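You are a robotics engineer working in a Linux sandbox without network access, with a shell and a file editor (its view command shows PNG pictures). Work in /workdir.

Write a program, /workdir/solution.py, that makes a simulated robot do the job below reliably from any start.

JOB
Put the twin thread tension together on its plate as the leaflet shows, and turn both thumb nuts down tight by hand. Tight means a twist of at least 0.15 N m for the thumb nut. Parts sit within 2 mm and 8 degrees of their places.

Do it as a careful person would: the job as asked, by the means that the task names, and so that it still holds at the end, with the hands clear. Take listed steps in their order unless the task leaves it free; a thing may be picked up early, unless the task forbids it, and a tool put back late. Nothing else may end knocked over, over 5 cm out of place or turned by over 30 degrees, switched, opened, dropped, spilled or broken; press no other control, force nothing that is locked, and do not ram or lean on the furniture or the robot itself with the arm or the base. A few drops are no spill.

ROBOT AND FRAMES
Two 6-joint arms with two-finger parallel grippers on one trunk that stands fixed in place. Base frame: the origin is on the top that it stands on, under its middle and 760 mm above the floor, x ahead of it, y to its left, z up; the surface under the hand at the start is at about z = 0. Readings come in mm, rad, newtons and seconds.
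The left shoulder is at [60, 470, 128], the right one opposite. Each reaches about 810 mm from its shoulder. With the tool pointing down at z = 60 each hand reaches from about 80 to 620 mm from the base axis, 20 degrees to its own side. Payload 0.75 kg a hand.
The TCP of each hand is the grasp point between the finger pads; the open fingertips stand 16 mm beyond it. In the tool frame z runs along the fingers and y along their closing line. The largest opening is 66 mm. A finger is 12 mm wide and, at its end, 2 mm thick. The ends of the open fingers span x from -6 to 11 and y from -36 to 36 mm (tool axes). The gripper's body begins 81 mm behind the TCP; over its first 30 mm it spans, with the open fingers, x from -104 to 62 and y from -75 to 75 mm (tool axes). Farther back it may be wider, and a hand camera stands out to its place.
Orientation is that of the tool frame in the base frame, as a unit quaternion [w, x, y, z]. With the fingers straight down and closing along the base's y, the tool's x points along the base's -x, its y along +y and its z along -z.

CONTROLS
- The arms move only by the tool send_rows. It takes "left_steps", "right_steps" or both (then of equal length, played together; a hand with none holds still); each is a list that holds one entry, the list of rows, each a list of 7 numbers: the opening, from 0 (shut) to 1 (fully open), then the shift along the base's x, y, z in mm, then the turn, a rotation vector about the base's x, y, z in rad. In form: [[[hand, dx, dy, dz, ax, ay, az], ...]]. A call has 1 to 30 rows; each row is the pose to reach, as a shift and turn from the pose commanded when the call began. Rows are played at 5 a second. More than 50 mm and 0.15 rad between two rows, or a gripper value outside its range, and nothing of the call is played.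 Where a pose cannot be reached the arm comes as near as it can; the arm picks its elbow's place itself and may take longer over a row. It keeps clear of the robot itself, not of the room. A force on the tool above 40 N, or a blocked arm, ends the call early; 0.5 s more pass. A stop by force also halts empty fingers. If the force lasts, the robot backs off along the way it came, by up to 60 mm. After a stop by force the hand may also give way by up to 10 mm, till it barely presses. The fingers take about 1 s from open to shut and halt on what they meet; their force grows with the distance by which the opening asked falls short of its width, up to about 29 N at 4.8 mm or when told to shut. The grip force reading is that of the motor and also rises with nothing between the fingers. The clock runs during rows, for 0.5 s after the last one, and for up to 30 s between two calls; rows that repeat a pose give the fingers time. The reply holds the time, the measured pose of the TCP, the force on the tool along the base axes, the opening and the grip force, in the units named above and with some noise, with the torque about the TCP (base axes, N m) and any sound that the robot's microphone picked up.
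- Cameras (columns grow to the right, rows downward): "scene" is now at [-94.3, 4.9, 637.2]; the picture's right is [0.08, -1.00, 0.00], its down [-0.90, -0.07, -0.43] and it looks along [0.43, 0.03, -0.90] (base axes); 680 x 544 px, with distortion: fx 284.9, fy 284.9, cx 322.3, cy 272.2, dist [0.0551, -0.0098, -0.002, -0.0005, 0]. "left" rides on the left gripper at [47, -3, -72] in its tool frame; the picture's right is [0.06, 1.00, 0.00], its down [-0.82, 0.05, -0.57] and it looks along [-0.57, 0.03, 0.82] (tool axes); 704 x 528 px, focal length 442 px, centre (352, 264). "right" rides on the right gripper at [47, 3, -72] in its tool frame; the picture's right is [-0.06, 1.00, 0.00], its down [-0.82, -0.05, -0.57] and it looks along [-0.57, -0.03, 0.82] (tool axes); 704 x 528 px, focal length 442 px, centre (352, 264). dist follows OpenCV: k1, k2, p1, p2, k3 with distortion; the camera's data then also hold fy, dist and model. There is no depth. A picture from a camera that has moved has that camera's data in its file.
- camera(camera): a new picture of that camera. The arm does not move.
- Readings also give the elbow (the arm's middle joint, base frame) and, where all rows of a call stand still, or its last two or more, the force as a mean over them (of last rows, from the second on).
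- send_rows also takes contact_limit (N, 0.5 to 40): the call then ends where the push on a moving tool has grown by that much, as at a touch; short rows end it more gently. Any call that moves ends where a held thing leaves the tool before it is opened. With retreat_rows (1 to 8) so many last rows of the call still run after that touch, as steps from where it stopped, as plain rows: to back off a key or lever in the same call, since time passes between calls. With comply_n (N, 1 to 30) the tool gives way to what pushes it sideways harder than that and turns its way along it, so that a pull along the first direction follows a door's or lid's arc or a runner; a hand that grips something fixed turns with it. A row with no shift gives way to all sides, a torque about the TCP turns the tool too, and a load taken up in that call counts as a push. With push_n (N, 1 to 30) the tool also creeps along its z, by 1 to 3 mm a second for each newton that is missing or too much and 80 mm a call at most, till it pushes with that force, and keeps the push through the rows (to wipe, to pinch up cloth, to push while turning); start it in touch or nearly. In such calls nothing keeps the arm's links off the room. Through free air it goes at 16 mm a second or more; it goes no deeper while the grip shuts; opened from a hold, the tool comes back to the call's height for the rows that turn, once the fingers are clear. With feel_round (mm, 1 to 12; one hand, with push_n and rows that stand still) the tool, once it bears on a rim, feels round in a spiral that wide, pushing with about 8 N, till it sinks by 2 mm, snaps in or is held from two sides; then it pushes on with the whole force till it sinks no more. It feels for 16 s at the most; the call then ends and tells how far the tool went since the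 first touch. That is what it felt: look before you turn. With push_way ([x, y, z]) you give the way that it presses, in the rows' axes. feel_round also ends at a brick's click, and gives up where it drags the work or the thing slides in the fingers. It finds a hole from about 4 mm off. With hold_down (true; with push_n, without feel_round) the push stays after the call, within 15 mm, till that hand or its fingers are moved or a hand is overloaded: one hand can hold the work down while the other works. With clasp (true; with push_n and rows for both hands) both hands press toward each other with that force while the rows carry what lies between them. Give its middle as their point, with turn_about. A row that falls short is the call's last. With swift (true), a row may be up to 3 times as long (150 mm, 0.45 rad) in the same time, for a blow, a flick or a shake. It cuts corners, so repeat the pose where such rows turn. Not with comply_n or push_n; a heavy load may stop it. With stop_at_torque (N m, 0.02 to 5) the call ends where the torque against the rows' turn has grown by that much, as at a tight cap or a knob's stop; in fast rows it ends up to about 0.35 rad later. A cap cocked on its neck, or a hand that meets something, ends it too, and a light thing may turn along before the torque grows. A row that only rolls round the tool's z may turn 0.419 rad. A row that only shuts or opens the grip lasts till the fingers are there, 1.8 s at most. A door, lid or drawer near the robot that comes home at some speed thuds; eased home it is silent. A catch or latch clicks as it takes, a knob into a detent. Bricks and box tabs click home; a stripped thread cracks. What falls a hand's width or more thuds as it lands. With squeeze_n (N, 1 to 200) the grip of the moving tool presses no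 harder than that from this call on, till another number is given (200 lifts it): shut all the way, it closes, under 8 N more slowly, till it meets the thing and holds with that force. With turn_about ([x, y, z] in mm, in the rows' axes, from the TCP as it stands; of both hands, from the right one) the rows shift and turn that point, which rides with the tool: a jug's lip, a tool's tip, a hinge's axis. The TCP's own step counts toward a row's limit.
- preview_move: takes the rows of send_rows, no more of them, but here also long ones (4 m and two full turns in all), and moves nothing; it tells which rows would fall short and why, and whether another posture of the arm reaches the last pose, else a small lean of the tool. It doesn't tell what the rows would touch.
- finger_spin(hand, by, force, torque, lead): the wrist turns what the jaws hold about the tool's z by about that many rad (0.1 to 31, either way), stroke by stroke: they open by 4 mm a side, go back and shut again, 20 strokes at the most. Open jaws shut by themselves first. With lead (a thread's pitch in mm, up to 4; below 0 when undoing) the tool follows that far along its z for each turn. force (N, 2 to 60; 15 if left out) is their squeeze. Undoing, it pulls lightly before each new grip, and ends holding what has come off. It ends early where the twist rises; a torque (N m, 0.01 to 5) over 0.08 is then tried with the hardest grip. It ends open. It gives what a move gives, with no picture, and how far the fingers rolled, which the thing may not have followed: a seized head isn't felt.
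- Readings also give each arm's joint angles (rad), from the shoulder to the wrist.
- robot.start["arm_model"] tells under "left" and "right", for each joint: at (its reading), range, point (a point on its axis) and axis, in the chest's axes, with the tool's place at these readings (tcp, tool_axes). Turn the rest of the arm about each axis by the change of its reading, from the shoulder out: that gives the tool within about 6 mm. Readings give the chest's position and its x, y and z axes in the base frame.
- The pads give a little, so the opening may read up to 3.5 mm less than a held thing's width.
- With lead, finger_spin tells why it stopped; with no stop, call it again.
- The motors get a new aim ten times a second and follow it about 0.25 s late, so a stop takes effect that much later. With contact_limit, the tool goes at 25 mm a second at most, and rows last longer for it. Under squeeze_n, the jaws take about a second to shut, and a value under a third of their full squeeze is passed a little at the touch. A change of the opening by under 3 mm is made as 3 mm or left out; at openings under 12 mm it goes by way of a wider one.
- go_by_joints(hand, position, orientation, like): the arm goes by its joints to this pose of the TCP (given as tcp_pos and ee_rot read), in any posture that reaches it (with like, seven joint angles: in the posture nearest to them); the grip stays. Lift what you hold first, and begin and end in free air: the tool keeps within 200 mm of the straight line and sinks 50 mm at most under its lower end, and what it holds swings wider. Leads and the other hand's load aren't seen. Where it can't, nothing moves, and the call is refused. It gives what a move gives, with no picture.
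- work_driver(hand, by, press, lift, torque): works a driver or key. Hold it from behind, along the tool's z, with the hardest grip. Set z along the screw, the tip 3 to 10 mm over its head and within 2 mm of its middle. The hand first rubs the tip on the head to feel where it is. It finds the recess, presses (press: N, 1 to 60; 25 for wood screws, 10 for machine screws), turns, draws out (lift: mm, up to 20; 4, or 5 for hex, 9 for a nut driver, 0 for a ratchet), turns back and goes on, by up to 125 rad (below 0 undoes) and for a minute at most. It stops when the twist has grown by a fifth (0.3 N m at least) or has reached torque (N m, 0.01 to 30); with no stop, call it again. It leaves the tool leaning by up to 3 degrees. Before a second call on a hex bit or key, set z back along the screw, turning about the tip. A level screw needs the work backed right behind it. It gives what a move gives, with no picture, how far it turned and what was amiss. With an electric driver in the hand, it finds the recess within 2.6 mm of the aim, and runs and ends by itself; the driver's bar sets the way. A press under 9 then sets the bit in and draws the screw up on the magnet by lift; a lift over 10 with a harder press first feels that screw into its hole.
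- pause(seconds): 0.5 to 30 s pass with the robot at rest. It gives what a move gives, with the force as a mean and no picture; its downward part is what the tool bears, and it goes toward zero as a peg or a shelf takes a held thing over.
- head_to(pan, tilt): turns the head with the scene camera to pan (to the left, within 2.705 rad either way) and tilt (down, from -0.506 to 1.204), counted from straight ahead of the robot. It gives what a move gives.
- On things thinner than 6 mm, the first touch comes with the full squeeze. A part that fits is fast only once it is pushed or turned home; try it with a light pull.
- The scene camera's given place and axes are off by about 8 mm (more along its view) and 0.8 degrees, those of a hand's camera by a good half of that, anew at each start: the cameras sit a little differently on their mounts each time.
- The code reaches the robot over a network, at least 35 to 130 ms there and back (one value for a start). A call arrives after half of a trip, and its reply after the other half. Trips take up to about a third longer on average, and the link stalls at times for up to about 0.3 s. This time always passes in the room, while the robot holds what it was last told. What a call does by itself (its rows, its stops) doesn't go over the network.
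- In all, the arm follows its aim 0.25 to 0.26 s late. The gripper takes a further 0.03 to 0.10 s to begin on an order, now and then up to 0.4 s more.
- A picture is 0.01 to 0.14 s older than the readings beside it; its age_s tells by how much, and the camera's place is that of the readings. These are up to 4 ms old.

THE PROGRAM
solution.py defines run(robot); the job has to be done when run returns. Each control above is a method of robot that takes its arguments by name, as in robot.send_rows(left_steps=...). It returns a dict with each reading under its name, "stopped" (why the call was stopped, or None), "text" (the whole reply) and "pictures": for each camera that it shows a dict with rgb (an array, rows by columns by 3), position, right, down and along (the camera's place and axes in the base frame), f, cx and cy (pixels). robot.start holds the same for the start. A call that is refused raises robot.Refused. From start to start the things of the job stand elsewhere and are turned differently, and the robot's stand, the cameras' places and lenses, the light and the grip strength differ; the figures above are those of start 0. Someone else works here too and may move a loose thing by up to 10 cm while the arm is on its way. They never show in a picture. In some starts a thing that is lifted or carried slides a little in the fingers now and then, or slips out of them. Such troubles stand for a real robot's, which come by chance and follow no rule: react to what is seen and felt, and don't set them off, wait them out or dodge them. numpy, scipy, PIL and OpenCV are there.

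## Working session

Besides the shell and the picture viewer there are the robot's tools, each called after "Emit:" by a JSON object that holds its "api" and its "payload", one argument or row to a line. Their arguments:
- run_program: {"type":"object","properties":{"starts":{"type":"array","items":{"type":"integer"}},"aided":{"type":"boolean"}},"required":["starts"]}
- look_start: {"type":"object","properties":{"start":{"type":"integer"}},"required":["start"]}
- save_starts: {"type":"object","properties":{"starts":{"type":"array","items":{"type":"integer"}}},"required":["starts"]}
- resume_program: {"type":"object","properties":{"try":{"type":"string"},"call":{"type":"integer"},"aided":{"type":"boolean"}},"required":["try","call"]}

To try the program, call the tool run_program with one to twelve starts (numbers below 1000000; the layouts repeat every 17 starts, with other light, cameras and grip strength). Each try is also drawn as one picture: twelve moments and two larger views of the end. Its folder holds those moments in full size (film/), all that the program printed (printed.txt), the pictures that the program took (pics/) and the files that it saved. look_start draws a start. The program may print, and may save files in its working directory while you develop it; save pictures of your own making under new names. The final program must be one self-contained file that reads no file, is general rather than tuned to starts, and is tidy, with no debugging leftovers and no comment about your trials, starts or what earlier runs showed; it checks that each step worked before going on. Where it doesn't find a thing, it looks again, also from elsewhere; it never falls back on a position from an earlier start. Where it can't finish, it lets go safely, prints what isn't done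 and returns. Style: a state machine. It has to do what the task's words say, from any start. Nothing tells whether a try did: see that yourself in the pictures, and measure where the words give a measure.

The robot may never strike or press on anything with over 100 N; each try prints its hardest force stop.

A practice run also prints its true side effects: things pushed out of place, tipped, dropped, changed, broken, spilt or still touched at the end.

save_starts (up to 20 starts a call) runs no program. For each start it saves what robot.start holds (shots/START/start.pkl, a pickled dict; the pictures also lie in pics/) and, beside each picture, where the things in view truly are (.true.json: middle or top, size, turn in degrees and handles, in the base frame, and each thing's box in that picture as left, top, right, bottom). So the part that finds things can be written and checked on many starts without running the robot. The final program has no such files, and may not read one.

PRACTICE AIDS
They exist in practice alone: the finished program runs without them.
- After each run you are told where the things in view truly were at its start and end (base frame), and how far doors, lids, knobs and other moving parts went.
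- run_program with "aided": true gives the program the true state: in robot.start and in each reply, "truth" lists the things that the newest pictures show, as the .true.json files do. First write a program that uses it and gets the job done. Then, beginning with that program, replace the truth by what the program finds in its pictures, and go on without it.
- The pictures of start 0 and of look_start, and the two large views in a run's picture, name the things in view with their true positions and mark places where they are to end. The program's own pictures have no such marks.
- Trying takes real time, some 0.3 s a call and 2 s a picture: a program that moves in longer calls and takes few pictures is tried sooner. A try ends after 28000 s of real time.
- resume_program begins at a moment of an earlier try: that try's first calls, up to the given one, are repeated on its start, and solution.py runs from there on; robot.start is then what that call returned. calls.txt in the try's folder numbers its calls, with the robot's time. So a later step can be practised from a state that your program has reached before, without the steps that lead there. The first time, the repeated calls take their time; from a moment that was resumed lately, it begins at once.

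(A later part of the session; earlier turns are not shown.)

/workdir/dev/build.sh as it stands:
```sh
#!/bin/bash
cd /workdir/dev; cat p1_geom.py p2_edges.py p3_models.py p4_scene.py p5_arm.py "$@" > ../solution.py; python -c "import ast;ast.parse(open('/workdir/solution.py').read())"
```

View /workdir/runs/025_start65/film.png

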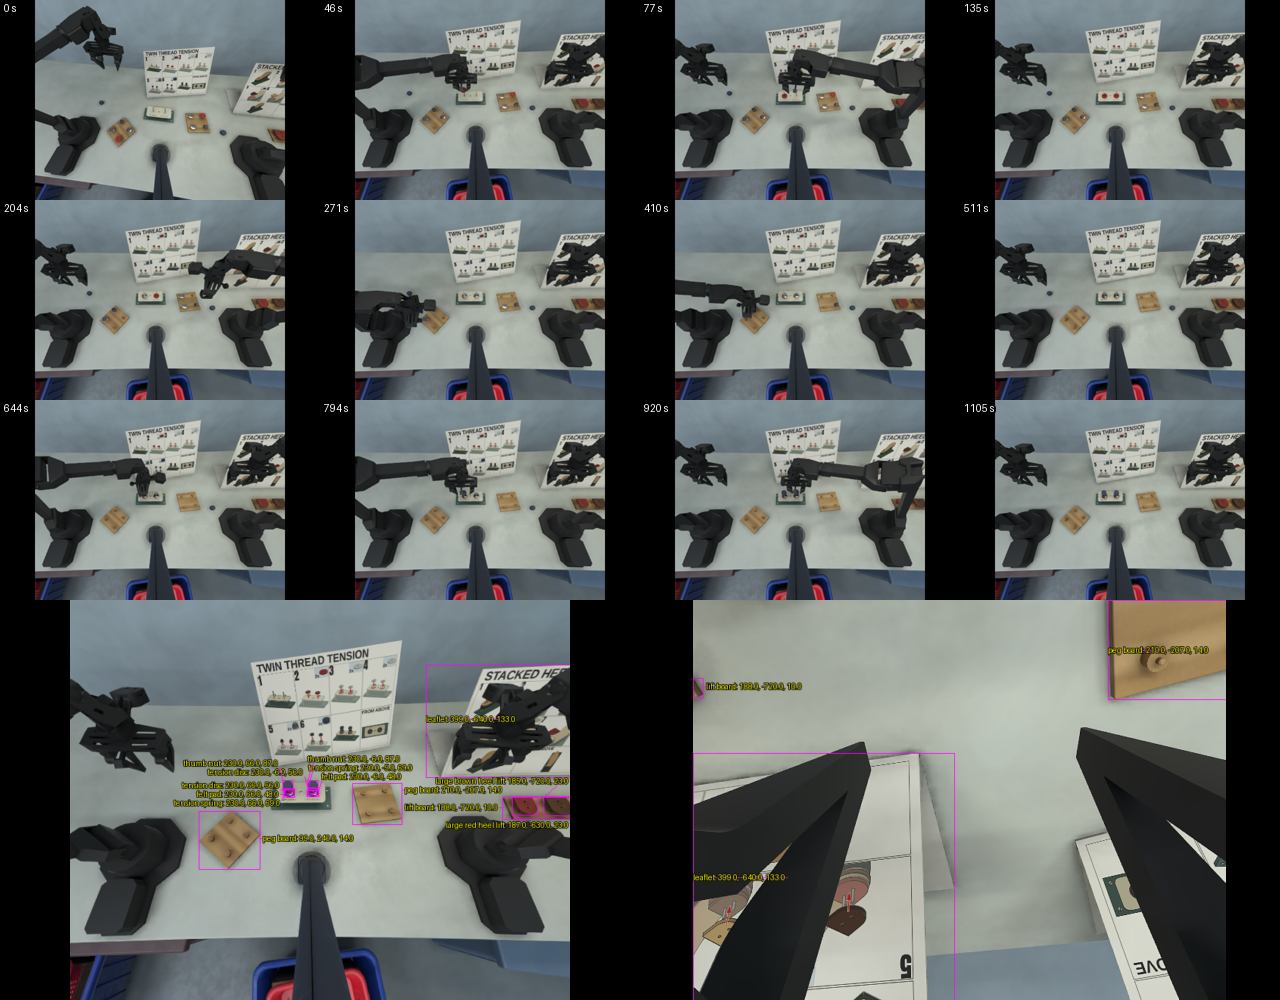

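```bash
cd /workdir; cat dev/p2_edges.py dev/p3_models.py dev/p4_scene.py
```

```text
# ---------------------------------------------------------------- outlines
# An outline is an array with a row for each edge point: place (3), tangent (3, anticlockwise as
# the eye sees it), the radius of the rounding, and the tint (3) by which inside exceeds outside.

def edge_points(points, tangents, tint, radius=0.0):
    rows = np.zeros((len(points), 10))
    rows[:, :3], rows[:, 3:6], rows[:, 6], rows[:, 7:] = points, tangents, radius, tint
    return rows


def edge_line(a, b, tint, radius=0.0, step=2.0):
    a, b = np.array(a, float), np.array(b, float)
    count = max(1, int(np.linalg.norm(b - a) / step))
    share = (np.arange(count) + 0.5) / count
    return edge_points(a + share[:, None] * (b - a), unit(b - a), tint, radius)


def edge_circle(centre, radius, tint, count=48):
    angle = np.arange(count) * 2 * math.pi / count
    out = np.stack([np.cos(angle), np.sin(angle), 0 * angle], axis=1)
    return edge_points(centre + radius * out, np.cross(Z, out), tint)


def faces_eye(rows, eye, slope=0.0):
    """How squarely the wall under each level edge point faces the eye."""
    wall = unit(np.cross(rows[:, 3:6], Z) + slope * Z)
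    return np.sum(wall * unit(eye - rows[:, :3]), axis=1)


def edge_lathe(foot, profile, eye, tint, count=48):
    """The silhouette of a turned shape about the z axis; its profile lists (radius, height)."""
    rings = [edge_circle(foot + height * Z, radius, tint, count) for radius, height in profile]
    reach, rows = eye - foot, []
    fronts = [np.full(count, reach[2] < profile[0][1])]
    for ring, (low, bottom), (high, top) in zip(rings, profile, profile[1:]):
        slope = (low - high) / (top - bottom)
        fronts.append(faces_eye(ring, eye, slope) > 0)
        graze = (low - slope * (reach[2] - bottom)) / max(math.hypot(reach[0], reach[1]), 1e-6)
        for side in (1, -1) if abs(graze) < 0.97 and top - bottom > 6 else ():
            out = turn(Z * (math.atan2(reach[1], reach[0]) + side * math.acos(graze))) @ X
            ends = [foot + low * out + bottom * Z, foot + high * out + top * Z]
            rows.append(edge_line(*ends[::side], tint, step=1.5))
    fronts.append(np.full(count, reach[2] > profile[-1][1]))
    for ring, below, above in zip(rings, fronts, fronts[1:]):
        ring[below, 3:6] *= -1
        rows.append(ring[below != above])
    return np.vstack(rows)


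def edge_slab(half, corner, bottom, top, eye, tint, bevel=0.0, step=2.5):
    """The silhouette of a level slab with rounded corners."""
    a, b = half[0] - corner, half[1] - corner
    hubs = np.array([[a, b, 0], [-a, b, 0], [-a, -b, 0], [a, -b, 0]])
    arc = edge_circle(np.zeros(3), corner - bevel, tint, 4 * max(1, round(corner / 1.6)))
    rows = []
    for k, quarter in enumerate(np.split(arc, 4)):
        quarter[:, :3] += hubs[k]
        out = (corner - bevel) * (turn(Z * k * math.pi / 2) @ Y)
        rows += [quarter, edge_line(hubs[k] + out, hubs[(k + 1) % 4] + out, tint, step=step)]
    rows = np.vstack(rows)
    rows[:, 2], rows[:, 6] = top - bevel, bevel
    rows[faces_eye(rows, eye) > 0, 2] = bottom + bevel
    return rows


def at_height(points, eye, height):
    """Where the lines of sight through these points cross a level plane."""
    share = (height - eye[2]) / (points[:, 2] - eye[2])
    return eye + share[:, None] * (points - eye)


def behind_post(points, eye, foot, radius, height):
    """Which points an upright cylinder hides."""
    hidden = np.zeros(len(points), bool)
    for level in foot[2] + np.linspace(0, height, 2 + int(height / 3)):
        near = np.linalg.norm(at_height(points, eye, level)[:, :2] - foot[:2], axis=1) < radius
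        hidden |= near & (points[:, 2] < level + 0.5)
    return hidden


# ---------------------------------------------------------------- fitting outlines to pictures

FAINT_EDGE = 3.0
Fit = namedtuple('Fit', 'pose share score')


def peaks(score, size, least=-np.inf):
    """The rows and columns of the local maxima of an array, highest first."""
    found = np.argwhere((score > least) & (score == cv2.dilate(score, np.ones((size, size)))))
    return found[np.argsort(-score[tuple(found.T)])]


def camera_pose(picture):
    axes = np.array([picture['right'], picture['down'], picture['along']], float).T
    return frame(picture['position'], turn(turn_of(axes)))


class Shot:
    """A picture from a hand camera at a given pose, in which known outlines are measured."""

    def __init__(self, picture, camera):
        self.rgb, self.camera, self.f = picture['rgb'].astype(np.float32), camera, picture['f']
        self.centre = np.array([picture['cx'], picture['cy']]) - 0.5
        self.blocked = np.zeros(self.rgb.shape[:2], bool)
        self.gain = 200 / max(np.percentile(self.rgb[::4, ::4, 1], 85), 40)

    def project(self, seen):
        return self.f * seen[:, :2] / np.maximum(seen[:, 2:], 1) + self.centre

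    def pixels(self, points):
        return self.project(carry(inverse(self.camera), points))

    def slid(self, pose, pixel, by):
        """The pose, swung about the eye so that what shows at a pixel moves by so many pixels."""
        rays = [self.camera[:3, :3] @ (*(at - self.centre), self.f) for at in (pixel, pixel + by)]
        return swing(turn_onto(*rays), self.camera[:3, 3]) @ pose

    def region(self, points, margin=1):
        """The mask of what the hull of these points covers, with a margin in pixels."""
        hull = cv2.convexHull(np.clip(self.pixels(points), -4000, 4000).astype(np.int32))
        mask = cv2.fillConvexPoly(np.zeros(self.blocked.shape, np.uint8), hull, 1)
        return cv2.polylines(mask, [hull], True, 1, 2 * margin) > 0

    def block(self, points):
        """Leaves what the hull of these points covers out of all fits."""
        self.blocked |= self.region(points, 5)

    def stripes(self, way):
        """How clearly each pixel lies among fine stripes that run across a direction, 0 to 1."""
        grey = cv2.GaussianBlur(self.rgb[..., 1] * self.gain / 80, (0, 0), 0.8)
        right, down = cv2.Sobel(grey, -1, 1, 0), cv2.Sobel(grey, -1, 0, 1)
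        along, across = (np.minimum(*(cv2.dilate(sign * slope, np.ones((7, 7))) for sign in (1, -1)))
                         for slope in (way[0] * right + way[1] * down, way[1] * right - way[0] * down))
        return (np.clip(along - across / 2, 0, 1) * ~self.blocked).astype(np.float32)

    def clear(self, pixels, border=3):
        height, width = self.blocked.shape
        u, v = np.round(pixels[..., 0]).astype(int), np.round(pixels[..., 1]).astype(int)
        inside = (u >= border) & (u < width - border) & (v >= border) & (v < height - border)
        return inside & ~self.blocked[np.clip(v, 0, height - 1), np.clip(u, 0, width - 1)]

    def colours(self, pixels):
        return cv2.remap(self.rgb, pixels.astype(np.float32), None, cv2.INTER_LINEAR,
                         borderMode=cv2.BORDER_REPLICATE)

    def lay(self, outline, pose):
        """An outline's points in the camera's frame, their pixels, outward normals and tints."""
        pose = inverse(self.camera) @ pose
        rows = outline(inverse(pose)[:3, 3])
        points = carry(pose, rows[:, :3])
        out = unit(np.cross(points, rows[:, 3:6] @ pose[:3, :3].T))
        points = points + rows[:, 6:7] * out
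        return points, self.project(points), unit(out[:, :2]), rows[:, 7:]

    def steps(self, pixels, normals, tints, reach):
        """The offset and strength of the best edge along each normal; no tint means any."""
        along = np.arange(-reach - 1.5, reach + 1.6, 0.5)
        line = pixels[:, None] + along[:, None] * normals[:, None]
        across = normals[:, None, ::-1] * (1.2, -1.2)
        profile = sum(self.colours(line + k * across) for k in (-1, 0, 1)) * self.gain / 3
        drop = profile[:, :-4] - profile[:, 4:]
        strength = np.where(tints.any(axis=1)[:, None], np.einsum('nsc,nc->ns', drop, tints),
                            np.linalg.norm(drop, axis=2) / 1.7)
        before, here, after = strength[:, :-2], strength[:, 1:-1], strength[:, 2:]
        crests = (here >= before) & (here > after) & self.clear(line[:, 3:-3])
        liking = np.sqrt(np.maximum(here, 0)) * crests * np.exp(-0.7 * (along[3:-3] / reach) ** 2)
        best = np.arange(len(pixels)), liking.argmax(axis=1)
        bend = np.minimum(before[best] - 2 * here[best] + after[best], -1e-6)
        offset = along[3:-3][best[1]] + np.clip(0.25 * (before[best] - after[best]) / bend, -0.3, 0.3)
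        return offset, np.where(liking[best] > 0, here[best], 0)

    def refine(self, outline, pose, expected, slack, pivot, reaches):
        """Draws an outline from pose onto the nearest edges, held to expected by its slack."""
        stiffness = np.diag(np.repeat(slack, (2, 1, 3)) ** -2.0)
        for reach in reaches:
            points, pixels, normals, tints = self.lay(outline, pose)
            seen = self.clear(pixels)
            if seen.sum() < 8:
                return Fit(pose, 0.0, 0.0)
            points, pixels, normals = points[seen], pixels[seen], normals[seen]
            offset, strength = self.steps(pixels, normals, tints[seen], reach)
            trust = np.clip((strength - FAINT_EDGE) / 25, 0, 1)
            pull = np.column_stack([normals * self.f, np.sum(normals * (self.centre - pixels), axis=1)])
            pull = pull / points[:, 2:] @ self.camera[:3, :3].T
            slope = np.hstack([pull, np.cross(carry(self.camera, points) - pivot, pull)])
            gone = pose @ inverse(expected)
            gone = np.concatenate([carry(gone, pivot) - pivot, turn_of(gone[:3, :3])])
            step = np.zeros(6)
            for scale in np.geomspace(reach, max(reach / 4, 0.7), 5):
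                weight = trust / (1 + ((offset - slope @ step) / scale) ** 2) ** 2
                step = np.linalg.solve(slope.T * weight @ slope + stiffness,
                                       slope.T * weight @ offset - stiffness @ gone)
            pose = frame(step[:3]) @ swing(turn(step[3:]), pivot) @ pose
        miss = np.abs(offset - slope @ step)
        share = np.mean((miss < 1.2) & (strength > FAINT_EDGE + 2))
        strain = gone @ stiffness @ gone
        return Fit(pose, share * (strain < 40), np.sum(np.sqrt(trust) * np.exp(-miss ** 2)) - 0.2 * strain)

    def fit(self, outline, expected, slack, pivot=(0, 0, 0), reach=0):
        """The best fit of an outline that is expected at a pose, give or take its slack.

        The slack is (mm aside, mm in height, rad about the pivot). With a reach (pixels), the
        outline is also sought that far from where it is expected."""
        dice = np.random.default_rng(0)

        def near(pose, aside, height, twist):
            return [frame(a * (aside, aside, height)) @ pose @ swing(turn(twist * b), pivot)
                    for a, b in [np.zeros((2, 3)), *dice.normal(size=(12, 2, 3))]]

        def refined(starts, reaches):
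            return [self.refine(outline, start, expected, slack, carry(expected, pivot), reaches)
                    for start in starts]

        starts = near(expected, *np.multiply(slack, 0.6))
        starts = self.search(outline, starts, reach) if reach else starts
        fits = refined(starts + [expected], (12, 9, 6, 4, 2.5, 2)) + refined([expected], (3, 2.5, 2))
        best = max(fits, key=lambda fit: fit.score)
        return max(refined(near(best.pose, 0.3, 0.3, 0.5 * slack[2]), (6, 4, 2.5, 2, 2)) + [best],
                   key=lambda fit: fit.score)

    def search(self, outline, poses, reach):
        """Slides the outline at each pose over the picture; returns poses at which it matches."""
        small = cv2.GaussianBlur(cv2.resize(self.rgb, None, fx=0.25, fy=0.25,
                                            interpolation=cv2.INTER_AREA), (0, 0), 0.8)
        span = int(reach / 4)
        slopes = np.stack([cv2.Sobel(small, -1, 1, 0), cv2.Sobel(small, -1, 0, 1)]) * self.gain / 8
        slopes[:, self.blocked[2::4, 2::4]] = 0
        slopes = np.pad(slopes, ((0, 0), (2 * span, 2 * span), (2 * span, 2 * span), (0, 0)))
        ranks = []
        for pose in poses:
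            _, pixels, normals, tints = self.lay(outline, pose)
            score = np.zeros((2 * span + 1,) * 2, np.float32)
            cells = np.round((pixels - 1.5) / 4).astype(int) + span
            for (u, v), normal, tint in zip(cells, normals.tolist(), tints.astype(np.float32)):
                patch = slopes[:, max(v, 0):v + 2 * span + 1, max(u, 0):u + 2 * span + 1]
                if min(u, v) >= 0 and patch.shape[1:3] == score.shape:
                    drop = -normal[0] * patch[0] - normal[1] * patch[1]
                    match = drop @ tint if tint.any() else np.linalg.norm(drop, axis=2) / 1.7
                    score += match / (np.abs(match) + 5)
            middle = np.median(pixels, axis=0)
            ranks.append([(score[v, u], self.slid(pose, middle, 4 * (np.array([u, v]) - span)))
                          for v, u in peaks(score, 5)[:5]])
        best = sorted((rank[0] for rank in ranks[1:]), key=lambda item: -item[0])[:7]
        return [pose for _, pose in ranks[0] + best]


# ---------------------------------------------------------------- the shapes of things (mm)

ANY, DARK, RED, BLUE = (0, 0, 0), (-0.33, -0.33, -0.33), (0.2, -1, 0), (-0.6, -0.5, 0.2)
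CREAM, GREEN, WOOD = (0.9, 0.3, -0.5), (-0.7, -0.2, 0), (0.7, 0, -0.9)
STEEL, CHROME = (-0.9, -0.3, 0.6), (-0.7, 0, 0.7)

SLAB_TOP, THREAD_START, STUD_TIP, STUD_RADIUS, STUD_APART = 45.8, 76.3, 88.4, 2.95, 72
PEG_SEAT, PEG_APART, HOLE_RADIUS = 22, 70, 3.5
FINGERTIP, PINCH_X, FULL_OPENING = 16, 3.4, 66

Kind = namedtuple('Kind', 'name radius height waist')
PAD, DISC = Kind('felt pad', 17, 4, 2), Kind('tension disc', 15, 4, 2)
SPRING, NUT = Kind('tension spring', 12, 22, 2), Kind('thumb nut', 14.5, 15, 7.5)
LEAFLET_ORDER = (PAD, DISC, DISC, SPRING, NUT)
PEGS = [np.array([x * PEG_APART / 2, y * PEG_APART / 2, PEG_SEAT]) for x in (1, -1) for y in (1, -1)]


def stud_foot(side):
    return np.array([0, side * STUD_APART / 2, SLAB_TOP])


def near_arc(centre, radius, eye, count=48):
    """The half of a level rim that is seen over its own wall."""
    rim = edge_circle(centre, radius, ANY, count)
    return rim[faces_eye(rim, eye) > 0.15]


def part_outline(kind, eye, foot=np.zeros(3)):
    """The edges of a part whose axis runs along z and whose underside has its middle at foot."""
    top = foot + kind.height * Z
    above, below = unit(eye - top)[2] > 0.4, unit(eye - foot)[2] < -0.4
    if kind is NUT:
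        rows = [edge_lathe(foot, ((14.4, 0), (14.5, 10.7), (13, 15)), eye, BLUE, 64)]
        if above:
            rows.append(near_arc(top, 13.15, eye, 64))
        if below:
            rows += [near_arc(foot, 14.4, eye, 64), edge_circle(foot, 3.2, ANY, 32)]
        return np.vstack(rows)
    if kind is PAD:
        rows = [edge_lathe(foot, ((kind.radius, 0), (kind.radius, kind.height)), eye, RED)]
    elif kind is DISC:
        rows = [edge_circle(top - 0.9 * Z, kind.radius, ANY), near_arc(foot + 0.55 * Z, kind.radius, eye)]
    elif above:
        rows = [edge_circle(top, 8.05, ANY, 40), near_arc(top - 1.7 * Z, 8.05, eye, 40),
                near_arc(foot + 1.6 * Z, kind.radius, eye), near_arc(foot, kind.radius, eye)]
    else:
        rows = [edge_lathe(foot, ((12, 0), (12, 1.6), (8.05, 20.3), (8.05, 22)), eye, ANY),
                near_arc(foot, kind.radius, eye)]
        if not below:
            rows.append(near_arc(top - 1.7 * Z, 8.05, eye, 40))
    if above or below:
        rows.append(edge_circle(top if above else foot, HOLE_RADIUS, ANY, 16))
    return np.vstack(rows)


def attitudes(kind):
    """The ways in which a part may come to rest: upright, aslant, on its side or upside down."""
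    tilts = [(0, 1), (0.4, 5)] + {SPRING: [(1.8, 14)], NUT: [(1.57, 12), (2.6, 6), (math.pi, 1)]}.get(kind, [])
    return [turn(Z * 2 * math.pi * k / count) @ turn(Y * angle) for angle, count in tilts for k in range(count)]


def part_hull(kind):
    ring = edge_circle(np.zeros(3), kind.radius, ANY, 16)[:, :3]
    return np.vstack([ring, ring * (0.7 if kind is SPRING else 1) + kind.height * Z])


def lowest(kind, pose):
    return carry(pose, part_hull(kind))[:, 2].min()


def find_coils(shot, pose, reach):
    """Slides a spring over the picture to where its coils show; gives the match and the pose."""
    hull = carry(pose, part_hull(SPRING))
    ends = np.split(hull, 2)
    nearer_end = min(ends, key=lambda ring: np.linalg.norm(ring.mean(axis=0) - shot.camera[:3, 3]))
    coils = shot.region(hull) & ~shot.region(nearer_end)
    around = shot.region(hull, 10) & ~coils
    if coils.sum() < 100:
        return 0, pose
    foot, top = shot.pixels(np.mean(ends, axis=1))
    u, v, width, height = cv2.boundingRect((coils | around).astype(np.uint8))
    kernel = (coils / coils.sum() - around / around.sum())[v:v + height, u:u + width]
    window = np.pad(shot.stripes(unit(top - foot)), reach)[v:v + height + 2 * reach, u:u + width + 2 * reach]
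    _, match, _, at = cv2.minMaxLoc(cv2.matchTemplate(window, kernel.astype(np.float32), cv2.TM_CCORR))
    return match, shot.slid(pose, foot, np.subtract(at, reach))


def find_part(shot, kind, guess, reach=80):
    """The merit and the pose of the best match for a part near a guess; no match has merit 0."""
    outline, middle = partial(part_outline, kind), kind.height / 2 * Z
    if kind is not SPRING:
        fit = shot.fit(outline, guess, (15, 2, 0.08), middle, reach)
        return fit.score * fit.share * (fit.share > 0.75 and fit.score > 35), fit.pose
    match, guess = find_coils(shot, guess, reach)
    if match < 0.22:
        return 0, guess
    fit = shot.fit(outline, guess, (1, 2, 0.08), middle)
    merit = fit.score * fit.share * match ** 2
    return merit * (fit.share > 0.55 and merit > 3.5), fit.pose


def unhidden(rows, eye, parts):
    """The edge points that none of these (kind, foot) parts hides."""
    for kind, foot in parts:
        rows = rows[~behind_post(rows[:, :3], eye, foot, kind.radius + 1.5, kind.height)]
    return rows


def board_outline(eye, parts=()):
    board = unhidden(edge_slab((62, 62), 1.51, 0, 8, eye, WOOD, 1.5, 3), eye, parts)
    return np.vstack([board] + [part_outline(kind, eye, foot) for kind, foot in parts])


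def plate_outline(eye, parts=()):
    face = edge_slab((33.8, 74.85), 12.25, SLAB_TOP - 4.4, SLAB_TOP, eye, CREAM)
    below = np.abs(at_height(face[:, :3], eye, 8)[:, :2])
    face = face[(face[:, 2] > SLAB_TOP - 1) | (below < (38, 93)).all(axis=1)]
    base = edge_slab((39.7, 94.6), 1.51, 0, 8, eye, GREEN, 1.5, 3.5)
    base = base[(np.abs(at_height(base[:, :3], eye, SLAB_TOP)[:, :2]) > (36, 77)).any(axis=1)]
    rows = [face, base, edge_circle((0, 0, SLAB_TOP + 0.7), 4.5, STEEL, 20)]
    for side in (1, -1):
        axis = stud_foot(side) - SLAB_TOP * Z
        shank = edge_lathe(axis, ((STUD_RADIUS, SLAB_TOP), (STUD_RADIUS, THREAD_START)), eye, DARK, 16)
        thread = edge_lathe(axis, ((STUD_RADIUS, THREAD_START), (STUD_RADIUS, STUD_TIP - 1.5)), eye, STEEL, 24)
        rows += [shank[shank[:, 2] < THREAD_START - 1], thread]
    return unhidden(np.vstack(rows), eye, parts)


def finger_corners(opening, side, rise=0):
    """The corners of a finger's section at this height over its tip, in the tool frame."""
    tip = np.array([[8.33, -0.05, 0], [8.33, 1.85, 0], [-1.47, 1.85, 0], [-1.47, -0.11, 0]])
    flare = np.array([[0.199, 0.103, -1], [0.199, 0.443, -1], [-0.366, 0.443, -1], [-0.366, 0.103, -1]])
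    return (tip + rise * flare + (0, opening / 2, FINGERTIP)) * (1, side, 1)


def fingers_outline(opening):
    rows = []
    for side in (1, -1):
        tip, low, high, higher = (finger_corners(opening, side, rise) for rise in (0, 1.5, 22, 50))
        end = (tip[0] + 0.12 * (tip[3] - tip[0]), tip[3] + 0.08 * (tip[0] - tip[3]))
        for ends in ((high[1], low[1]), end, (low[3], higher[3])):
            rows.append(edge_line(*ends[::side], DARK, step=0.7))
    return np.vstack(rows)


def hand_points(opening):
    """Points on the fingers, the gripper's body and the wrist, in the tool frame."""
    fingers = [finger_corners(opening, side, rise) for side in (1, -1) for rise in range(0, 81, 10)]
    body = np.mgrid[-104:62:9j, -75:75:9j, -111:-81:2j].reshape(3, -1).T
    wrist = np.mgrid[-50:50:3j, -50:50:3j, -260:-140:3j].reshape(3, -1).T
    return np.vstack(fingers + [body, wrist])


# ---------------------------------------------------------------- the table from the scene camera

class TopView:
    """The scene picture laid flat on the table, its colours taken relative to the table's."""
    CELL, FAR, NEAR, WIDE, LEVEL = 2.0, 480, -76, 600, 10

    def __init__(self, picture):
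        xs, ys = np.meshgrid(np.arange(self.FAR, self.NEAR, -self.CELL),
                             np.arange(self.WIDE, -self.WIDE, -self.CELL), indexing='ij')
        self.places = np.dstack([xs, ys, np.full_like(xs, self.LEVEL)])
        self.eye = np.array(picture['position'], float)
        axes = np.array([picture['right'], picture['down'], picture['along']])
        lens = np.array([[picture['f'], 0, picture['cx'] - 0.5],
                         [0, picture.get('fy', picture['f']), picture['cy'] - 0.5], [0, 0, 1]])
        pixels = cv2.projectPoints((self.places - self.eye).reshape(-1, 3) @ axes.T, np.zeros(3),
                                   np.zeros(3), lens, np.array(picture.get('dist', np.zeros(5))))[0]
        flat = cv2.remap(picture['rgb'], pixels.reshape(xs.shape + (2,)).astype(np.float32), None,
                         cv2.INTER_LINEAR).astype(np.float32)
        table = np.median(flat[(np.abs(xs - 200) < 140) & (np.abs(ys) < 320)], axis=0)
        self.shade = cv2.GaussianBlur(flat, (0, 0), 1) / table + 0.03
        red, green, blue = self.shade.transpose(2, 0, 1)
        self.warm = (red - blue) / (red + blue)
        self.green = (green - red) / (green + red)
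        self.blue = (blue - green) / (blue + green)

    def place(self, u, v):
        return np.array([self.FAR - v * self.CELL, self.WIDE - u * self.CELL, 0])

    def matches(self, layer, shape, yaws, least):
        """The poses at which a shape, given as a test of (x, y), stands out in the layer, best first."""
        v, u = np.mgrid[-48:49, -56:57] * -self.CELL
        layer, scores = cv2.GaussianBlur(layer.astype(np.float32), (0, 0), 2), []
        for yaw in yaws:
            inside = shape(u * math.sin(yaw) + v * math.cos(yaw), u * math.cos(yaw) - v * math.sin(yaw))
            kernel = inside / inside.sum() - ~inside / (~inside).sum()
            scores.append(cv2.filter2D(layer, -1, kernel.astype(np.float32)))
        best = np.argmax(scores, axis=0)
        return [frame(self.place(u, v), turn(Z * yaws[best[v, u]]))
                for v, u in peaks(np.max(scores, axis=0), 61, least)]

    def plates(self):
        """The plate is known by the green foot that shows around its cream top."""
        def foot(x, y):
            return (np.abs(x) < 41) & (np.abs(y) < 95) & ~((x > -16) & (np.abs(y) < 80))

        green = np.clip(self.green / 0.12, 0, 1) * (self.shade[..., 0] > 0.2)
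        return self.matches(green, foot, np.arange(-20, 21) * 0.025, 0.25)

    def boards(self):
        """The peg boards are known as squares of wood."""
        return self.matches(self.warm > 0.16, lambda x, y: np.maximum(np.abs(x), np.abs(y)) < 63,
                            np.arange(-31, 32) * 0.025, 0.55)

    def spots(self, layer, radius, least):
        """Where a round patch of this radius stands out in the layer, best first."""
        reach = np.hypot(*np.mgrid[-16:17, -16:17]) * self.CELL
        core, ring = reach < 0.8 * radius, np.abs(reach - radius - 9) < 3
        kernel = (core / core.sum() - ring / ring.sum()).astype(np.float32)
        score = cv2.filter2D(layer.astype(np.float32), -1, kernel)
        return [self.place(u, v) for v, u in peaks(score, 13, least)]

    def changes(self, earlier):
        return self.spots(np.clip(np.abs(self.shade - earlier.shade).max(axis=2) * 3, 0, 1), 14, 0.12)

    def nuts(self):
        dark = np.clip((0.82 - self.shade[..., 0]) * 4, 0, 1) * (self.shade[..., 2] > 0.27)
        return self.spots(np.clip(self.blue / 0.1, 0, 1) * dark, 14, 0.4)

    def free_place(self, near):
        """The nearest place with bare table all around it."""
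        window = np.ones((45, 45))
        even = cv2.morphologyEx(self.shade, cv2.MORPH_GRADIENT, window).max(axis=2) < 0.2
        distance = np.linalg.norm(self.places - near, axis=2) + 1000 * ~(even & (self.shade[..., 1] > 0.6))
        return self.place(*np.unravel_index(distance.argmin(), distance.shape)[::-1])
```

```bash
cd /workdir; sed -n '648,733p' runs/025_start65/trace.txt | cut -c1-215
```

```text
NUT gap 0.88 [ 0.46  0.83 18.17] [np.float64(0.04161233774615108)]
   #396 l ease n=1 daim [ 2  0  1 -3 -4  0] dq [ 0  0  1  0 -1  0] lead [  0 -17 -10   0   1   0] at [230.7  71.1  96.7] F [ 1.3 -2.6  0.9] w 39.9 err 
   #397 l roll n=4 daim [   0    0    0    0    0 1500] dq [  -1    1   -2    0    3 1500] lead [  1 -18  -8   0  -2   0] at [231.   71.3  96.8] F [-1.   2.2 -1.5] w 39.9 err 
   #398 l set_f n=1 daim [0 0 0 0 0 0] dq [ 0  0  0  2 -1  0] lead [  0 -17  -9  -2  -1   0] at [230.5  71.   96.8] F [-1.2  0.4 -0.5] w 27.3 err 
   #399 l roll n=28 daim [    0     0     0     0     0 -3000] dq [    0    -2     4    -5     3 -2997] lead [  0 -16 -12   3  -4  -3] at [230.6  72.9  96.4] F [-1.4  3.6  1.2] w 26.9 err 
   #400 l set_f n=1 daim [0 0 0 0 0 0] dq [ 0  1 -2  4 -5  0] lead [  0 -17 -10  -1   1  -3] at [230.4  71.2  96.6] F [0.1 0.3 0.8] w 40.2 err 
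   #401 l roll n=4 daim [   0    0    0    0    0 1500] dq [   0    0   -1   -1    0 1495] lead [  0 -17 -10   0   1   2] at [230.7  71.1  96.8] F [ 0.8  2.  -0.9] w 40.2 err 
== #401 left thumb nut run_down t=757.1
   #402 fit outline 0.88/73 at [230.39  72.28  78.06] moved [ 0.26 -0.11 -0.58] tilt [ 1.07 -0.5 ] 1
   #402 fit plate_outline 0.92/108 at [229.37  37.3   -2.58] moved [-0.19 -0.22  0.06] tilt [ 1.28 -0.89] 2
NUT gap 0.29 [ 0.09  0.62 18.74] [np.float64(0.01746220499076266)]
   #403 l ease n=1 daim [ 0  0  1  0  0 -2] dq [ 0  0 -1  0  1  0] lead [  0 -17  -8   0   0   0] at [230.7  70.9  97. ] F [-0.2  1.6 -0.5] w 40.2 err 
   #404 l roll n=4 daim [   0    0    0    0    0 1500] dq [   1   -1    1   -3    0 1499] lead [ -1 -16  -9   3  -1   1] at [230.6  71.3  97. ] F [-0.3 -0.3 -0.1] w 40.2 err 
   #405 l set_f n=1 daim [0 0 0 0 0 0] dq [-1 -1  1  4 -2 -3] lead [  0 -16 -10  -1   1   4] at [230.5  71.2  97. ] F [-0.4  0.3 -0.1] w 27.6 err 
   #406 !! stopped in row 25 (left hand): the torque grew by the amount asked; the commanded pose is now the measured one
   #406 l roll n=28 daim [    0     0     0     0     0 -3000] dq [    1     0     0    -3     4 -2459] lead [0 0 0 0 0 0] at [230.3  72.   96.9] F [-0.2  2.8 -0.2] w 27.6 err 
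== #406 left thumb nut tighten t=769.1
   #407 l roll n=1 daim [  0   0   0   0   0 -15] dq [ 1 -1  2 -1 -2  4] lead [ -1   1  -2   1   2 -19] at [230.3  72.   96.9] F [-0.9  4.4  0.2] w 27.6 err 
TWIST -0.024 0.269 0.16360998006325447
   #408 l roll n=1 daim [  0   0   0   0   0 -15] dq [ 0  2 -3  0  4 -4] lead [ -1  -1   1   2  -2 -30] at [230.3  72.   96.9] F [-1.7  2.9 -0.3] w 27.6 err 
TWIST 0.137 0.269 0.15951062406680977
   #409 l roll n=1 daim [  0   0   0   0   0 -15] dq [  0   0   0   0   0 -12] lead [ -1  -1   1   2  -2 -33] at [230.3  72.1  97. ] F [-2.   3.3 -0.2] w 27.6 err 
TWIST 0.145 0.269 0.14780245589547672
   #410 l roll n=1 daim [  0   0   0   0   0 -15] dq [  0   0   0   0   0 -14] lead [ -1  -1   1   2  -2 -33] at [230.3  72.1  97. ] F [-2.6  4.5  0.3] w 27.6 err 
TWIST 0.148 0.269 0.13344911653777483
   #411 l roll n=1 daim [  0   0   0   0   0 -15] dq [ -1   0  -1   3   1 -17] lead [  1  -1   2  -1  -3 -31] at [230.3  72.1  97. ] F [-2.3  3.7 -0.5] w 27.3 err 
TWIST 0.177 0.269 0.11622348864143514
   #412 l roll n=1 daim [  0   0   0   0   0 -15] dq [  1   1  -1  -2   2 -13] lead [  0  -2   3   1  -5 -33] at [230.2  72.2  97. ] F [-2.7  3.9 -0.2] w 27.3 err 
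TWIST 0.17 0.269 0.10326242459336696
   #413 l roll n=1 daim [  0   0   0   0   0 -15] dq [  0  -1   1   0  -3 -21] lead [  0  -1   2   0  -2 -27] at [230.4  72.   97. ] F [-0.2  2.3 -0.4] w 27.3 err 
TWIST 0.171 0.269 0.08209914057585303
   #414 l roll n=1 daim [  0   0   0   0   0 -15] dq [  0   1  -1   1   2 -24] lead [  1  -2   3  -1  -5 -18] at [230.3  72.2  97. ] F [-1.2  2.5  0.2] w 26.9 err 
TWIST 0.051 0.269 0.05802701070125239
   #415 l roll n=1 daim [  0   0   0   0   0 -15] dq [  0   0   0   0   0 -10] lead [  1  -2   3  -1  -5 -23] at [230.3  72.2  97. ] F [-1.   2.7 -0.3] w 26.9 err 
TWIST 0.072 0.269 0.048092915163430255
   #416 l roll n=1 daim [  0   0   0   0   0 -15] dq [  0  -1   2   0  -3 -14] lead [  1  -1   1  -1  -2 -24] at [230.4  72.1  97. ] F [-1.4  2.3 -0.5] w 26.9 err 
TWIST 0.113 0.269 0.03419363372698312
   #417 l roll n=1 daim [  0   0   0   0   0 -15] dq [  0   0   0   0   0 -14] lead [  1  -1   1  -1  -2 -25] at [230.4  72.1  97. ] F [-2.2  4.4 -0.1] w 26.9 err 
TWIST 0.097 0.269 0.019814603440199918
   #418 l roll n=1 daim [  0   0   0   0   0 -15] dq [  0   0   0   0   0 -10] lead [  1  -1   2  -1  -3 -30] at [230.4  72.1  97. ] F [-1.6  3.9 -0.2] w 26.9 err 
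TWIST 0.149 0.269 0.009859871103956773
   #419 l ease n=1 daim [ -1 -20 -11   1   3  30] dq [-1  1 -2  1  3 -1] lead [  1 -21  -7  -1  -2   1] at [230.4  72.1  97.2] F [ -1.    5.7 -12.6] w 26.9 err 
   #420 l set_f n=1 daim [0 0 0 0 0 0] dq [ 0 -1 -5 -1  1 13] lead [  0 -21  -3  -1  -3 -12] at [230.9  71.   98.9] F [-0.9  1.5 -6.1] w 39.9 err 
== #420 left thumb nut check t=785.7
   #421 l move n=4 daim [  0 -48 -85  -1 107  10] dq [  0 -40 -85   1 106  11] lead [  0 -28  -2  -2  -2 -14] at [231.7  68.7 141.1] F [ 0.2  0.3 -5.9] w 39.9 err [ 0.75 -2.36  9.06]
   #422 go_by_joints 
   #423 l move n=14 daim [  45  -70   97   -5  -85 1177] dq [  39  -32   96   -2  -83 1169] lead [  6 -40   1  -3  -3   7] at [212.8  71.1 126.2] F [  6.7 -13.2   1.8] w 66.1 err [ 1.28 -0.19 -0.15]
   #424 fit plate_outline 0.98/210 at [229.89  37.79  -2.87] moved [ 0.52  0.49 -0.29] tilt [ 0.74 -0.94] 1
   #424 fit outline 0.82/67 at [230.32  72.6   77.55] moved [0.17 0.12 1.04] tilt [ 1.22 -0.69] 1
SEATED left thumb nut [0.16 0.13 0.04] 0.01 0.82
#424 left thumb nut: it is not home
== #424 left thumb nut start_nut t=791.7
   #425 l ease n=1 daim [ -6  19 -10   3   3  -7] dq [ 1 -2  2  1 -2  2] lead [ -1 -18 -11  -1   3  -2] at [212.4  71.1 126.3] F [-1.1  1.8 -2.2] w 66.1 err 
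   #426 l set_f n=1 daim [0 0 0 0 0 0] dq [ 0  0 -1  0  1  0] lead [  0 -19 -10  -1   2  -2] at [212.5  71.  126.5] F [-1.4 -0.2 -1.1] w 44.1 err 
== #426 left thumb nut run_down t=795.9
   #427 fit outline 0.80/65 at [230.27  72.69  77.41] moved [-0.05  0.09 -0.14] tilt [ 1.23 -0.7 ] 1
   #427 fit plate_outline 0.97/196 at [229.8   37.86  -2.94] moved [-0.09  0.07 -0.07] tilt [ 0.77 -0.9 ] 1
NUT gap -0.01 [-17.76   1.84  49.08] [0.06]
   #428 l move n=6 daim [-45  80  26  10 -63 -47] dq [-43  66  17   9 -61 -49] lead [-2 -4 -1  0  0  0] at [230.3  71.8  93.2] F [-1.9  2.3  2.2] w 44.1 err [-0.03 -0.56 -1.24]
   #429 l ease n=1 daim [  2 -12  -8   0   0   0] dq [0 0 0 0 0 2] lead [  0 -17  -9   0   1  -2] at [230.2  71.8  93.2] F [-0.3 -1.1 -0.4] w 44.1 err 
   #430 l roll n=4 daim [   0    0    0    0    0 1500] dq [   0    0   -1   -4    0 1501] lead [ -1 -17  -9   4   0  -3] at [230.8  72.   93.3] F [-0.5  1.1 -0.5] w 44.1 err 
   #431 l set_f n=1 daim [0 0 0 0 0 0] dq [ 0  1 -1  3  2 -4] lead [  0 -18  -7   1  -2   1] at [230.5  71.8  93.3] F [ 0.3 -0.1 -0.4] w 26.9 err 
   #432 !! stopped in row 3 (left hand): the torque grew by the amount asked; the commanded pose is now the measured one
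   #432 l roll n=28 daim [    0     0     0     0     0 -3000] dq [  -1   -1    2    1   -2 -180] lead [0 0 0 0 0 0] at [230.6  71.8  93.4] F [-0.1  2.8  0.2] w 26.6 err 
== #432 left thumb nut tighten t=805.0
   #433 l roll n=1 daim [  0   0   0   0   0 -15] dq [0 0 0 0 0 4] lead [  0   0   0   0   0 -19] at [230.6  71.8  93.4] F [-0.9  1.5  0.3] w 26.6 err 
TWIST -0.065 0.28 2.4791018042465813
   #434 l roll n=1 daim [  0   0   0   0   0 -15] dq [ 1  2 -2 -2  3  1] lead [ -1  -1   2   2  -3 -36] at [230.6  71.8  93.4] F [-1.5  1.9 -0.5] w 26.6 err 
TWIST 0.149 0.28 2.480370424590276
   #435 l roll n=1 daim [  0   0   0   0   0 -15] dq [ 0  0  0  0  0 -6] lead [ -1  -2   2   2  -3 -45] at [230.6  71.8  93.4] F [-2.6  4.1  0.4] w 26.6 err 
TWIST 0.243 0.28 2.474748718066211
   #436 l roll n=1 daim [  0   0   0   0   0 -15] dq [ -1  -1   1   2  -2 -21] lead [  0  -1   1   0  -1 -39] at [230.6  71.7  93.4] F [ 1.1 -4.2  3. ] w 26.6 err 
TWIST 0.246 0.28 2.4534941346670114
   #437 l roll n=1 daim [  0   0   0   0   0 -15] dq [-1  0  1  2 -1 -9] lead [  1   0   0  -2   0 -45] at [230.6  71.8  93.3] F [-2.8  3.2  0.1] w 26.6 err 
TWIST 0.273 0.28 2.444564096123951
   #438 l roll n=1 daim [  0   0   0   0   0 -15] dq [  1   2  -3  -2   4 -14] lead [  0  -2   3  -1  -4 -46] at [230.6  71.8  93.4] F [-1.7  3.2  0.3] w 26.6 err 
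TWIST 0.312 0.28 2.4302364293663445
   #439 l ease n=1 daim [  0 -19 -12   1   5  46] dq [0 0 0 0 0 3] lead [  0 -20  -9   0   0  -3] at [230.6  71.8  93.5] F [-0.8  3.4 -7.4] w 26.6 err 
   #440 l set_f n=1 daim [0 0 0 0 0 0] dq [-1 -2 -2 -2 -2 16] lead [  1 -19  -7   2   2 -19] at [231.9  71.1  94.9] F [-0.5  1.1 -6.1] w 39.5 err 
== #440 left thumb nut check t=814.9
   #441 l move n=5 daim [  0 -55 -88  -3 114  24] dq [  1 -42 -96  -2 121  26] lead [  1 -31   2   1  -5 -21] at [233.1  68.4 141.2] F [ 1.3 -0.2 -6.6] w 39.5 err [ 1.23 -2.68  9.24]
   #442 go_by_joints 
   #443 l move n=20 daim [   43   -82   117   -10   -74 -1630] dq [   42   -44   115   -15   -71 -1618] lead [  0 -40   2   4  -3 -12] at [212.6  77.9 125.6] F [  5.2 -13.1   1.7] w 65.8 err [ 0.69 -0.78 -0.41]
   #444 fit plate_outline 0.98/199 at [229.87  37.9   -2.92] moved [0.07 0.04 0.02] tilt [ 0.57 -0.89] 1
   #444 fit outline 0.83/66 at [230.21  72.6   77.25] moved [ 0.36 -0.06  0.82] tilt [ 1.   -0.78] 1
SEATED left thumb nut [ 0.35 -0.06 -0.17] 0.01 0.83
```

```bash
cd /workdir; cat dev/x3.py; dev/build.sh p7_job.py p9_debug.py x3.py; python -c "import solution"
```

```text
import random
RNG = random.Random()
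DROPPED = {}
DROP_KINDS = {PAD: 0.5, DISC: 0.3, SPRING: 1, NUT: 0.8}
_init3 = Job.__init__
def init3(self, robot):
    _init3(self, robot); RNG.seed(int(abs(robot.start['right_tcp_pos'][1] * 977 + robot.start['left_tcp_pos'][0] * 313)))
Job.__init__ = init3
_bring = Job.bring
def bring(self):
    arm, key = self.arm, len(self.steps)
    if key in DROPPED or DROPPED.setdefault(key, RNG.random()) > DROP_KINDS[self.kind]: return _bring(self)
    mode = RNG.choice([0, 0, 1, 1, 1, 2]); over = self.over_stud(28)
    if mode:
        aims = arm.plan([raised(arm.pose), raised(over), over], 25)[:25]
        k = RNG.randrange(1, len(aims) - 1) if mode == 1 else len(aims) - 1
        rows = arm.rows(aims[:k + 1] + [aims[min(k + 1, len(aims) - 1)]] * 4); arm.opening = arm.width + 6
        for r in rows[arm.name + '_steps'][0][k:]: r[0] = arm.opening / FULL_OPENING
        arm.note(self.robot.send_rows(**rows)); arm.aim = arm.angles
    else: arm.set_fingers(arm.width + 5)
    arm.set_fingers(0)
    raise Trouble(f'DROP mode {mode} at {np.round(arm.pose[:3, 3])}')
Job.bring = bring
_survey3 = Job.survey
SEEN = [None]
def survey3(self):
    out = _survey3(self); T = [t for t in self.robot.truth or [] if t['name'] == self.kind.name]
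    if self.troubles and SEEN[0]:
        trace('TRUTH', [(t['centre'], t['yaw'], t['tilt']) for t in T if min(np.linalg.norm(np.subtract(t['centre'], b['centre'])) for b in SEEN[0]) > 2])
    else: SEEN[0] = T
    return out
Job.survey = survey3
def start_nut(self):
    self.arm.let_go(44); self.arm.move(raised(self.arm.pose), step=12); self.station.stack.append((NUT, self.station.tip - 3 * Z)); self.steps.pop(0)
    if self.steps: self.begin_step()
    return self.park
Job.start_nut = start_nut
_park3 = Job.park
def park3(self):
    out = _park3(self)
    if out is None and self.steps:
        print('FAILED', self.station.name, self.kind.name); self.steps.pop(0)
        if self.steps: self.begin_step(); return self.survey
    return out
Job.park = park3
Job.MISSES = 2
```

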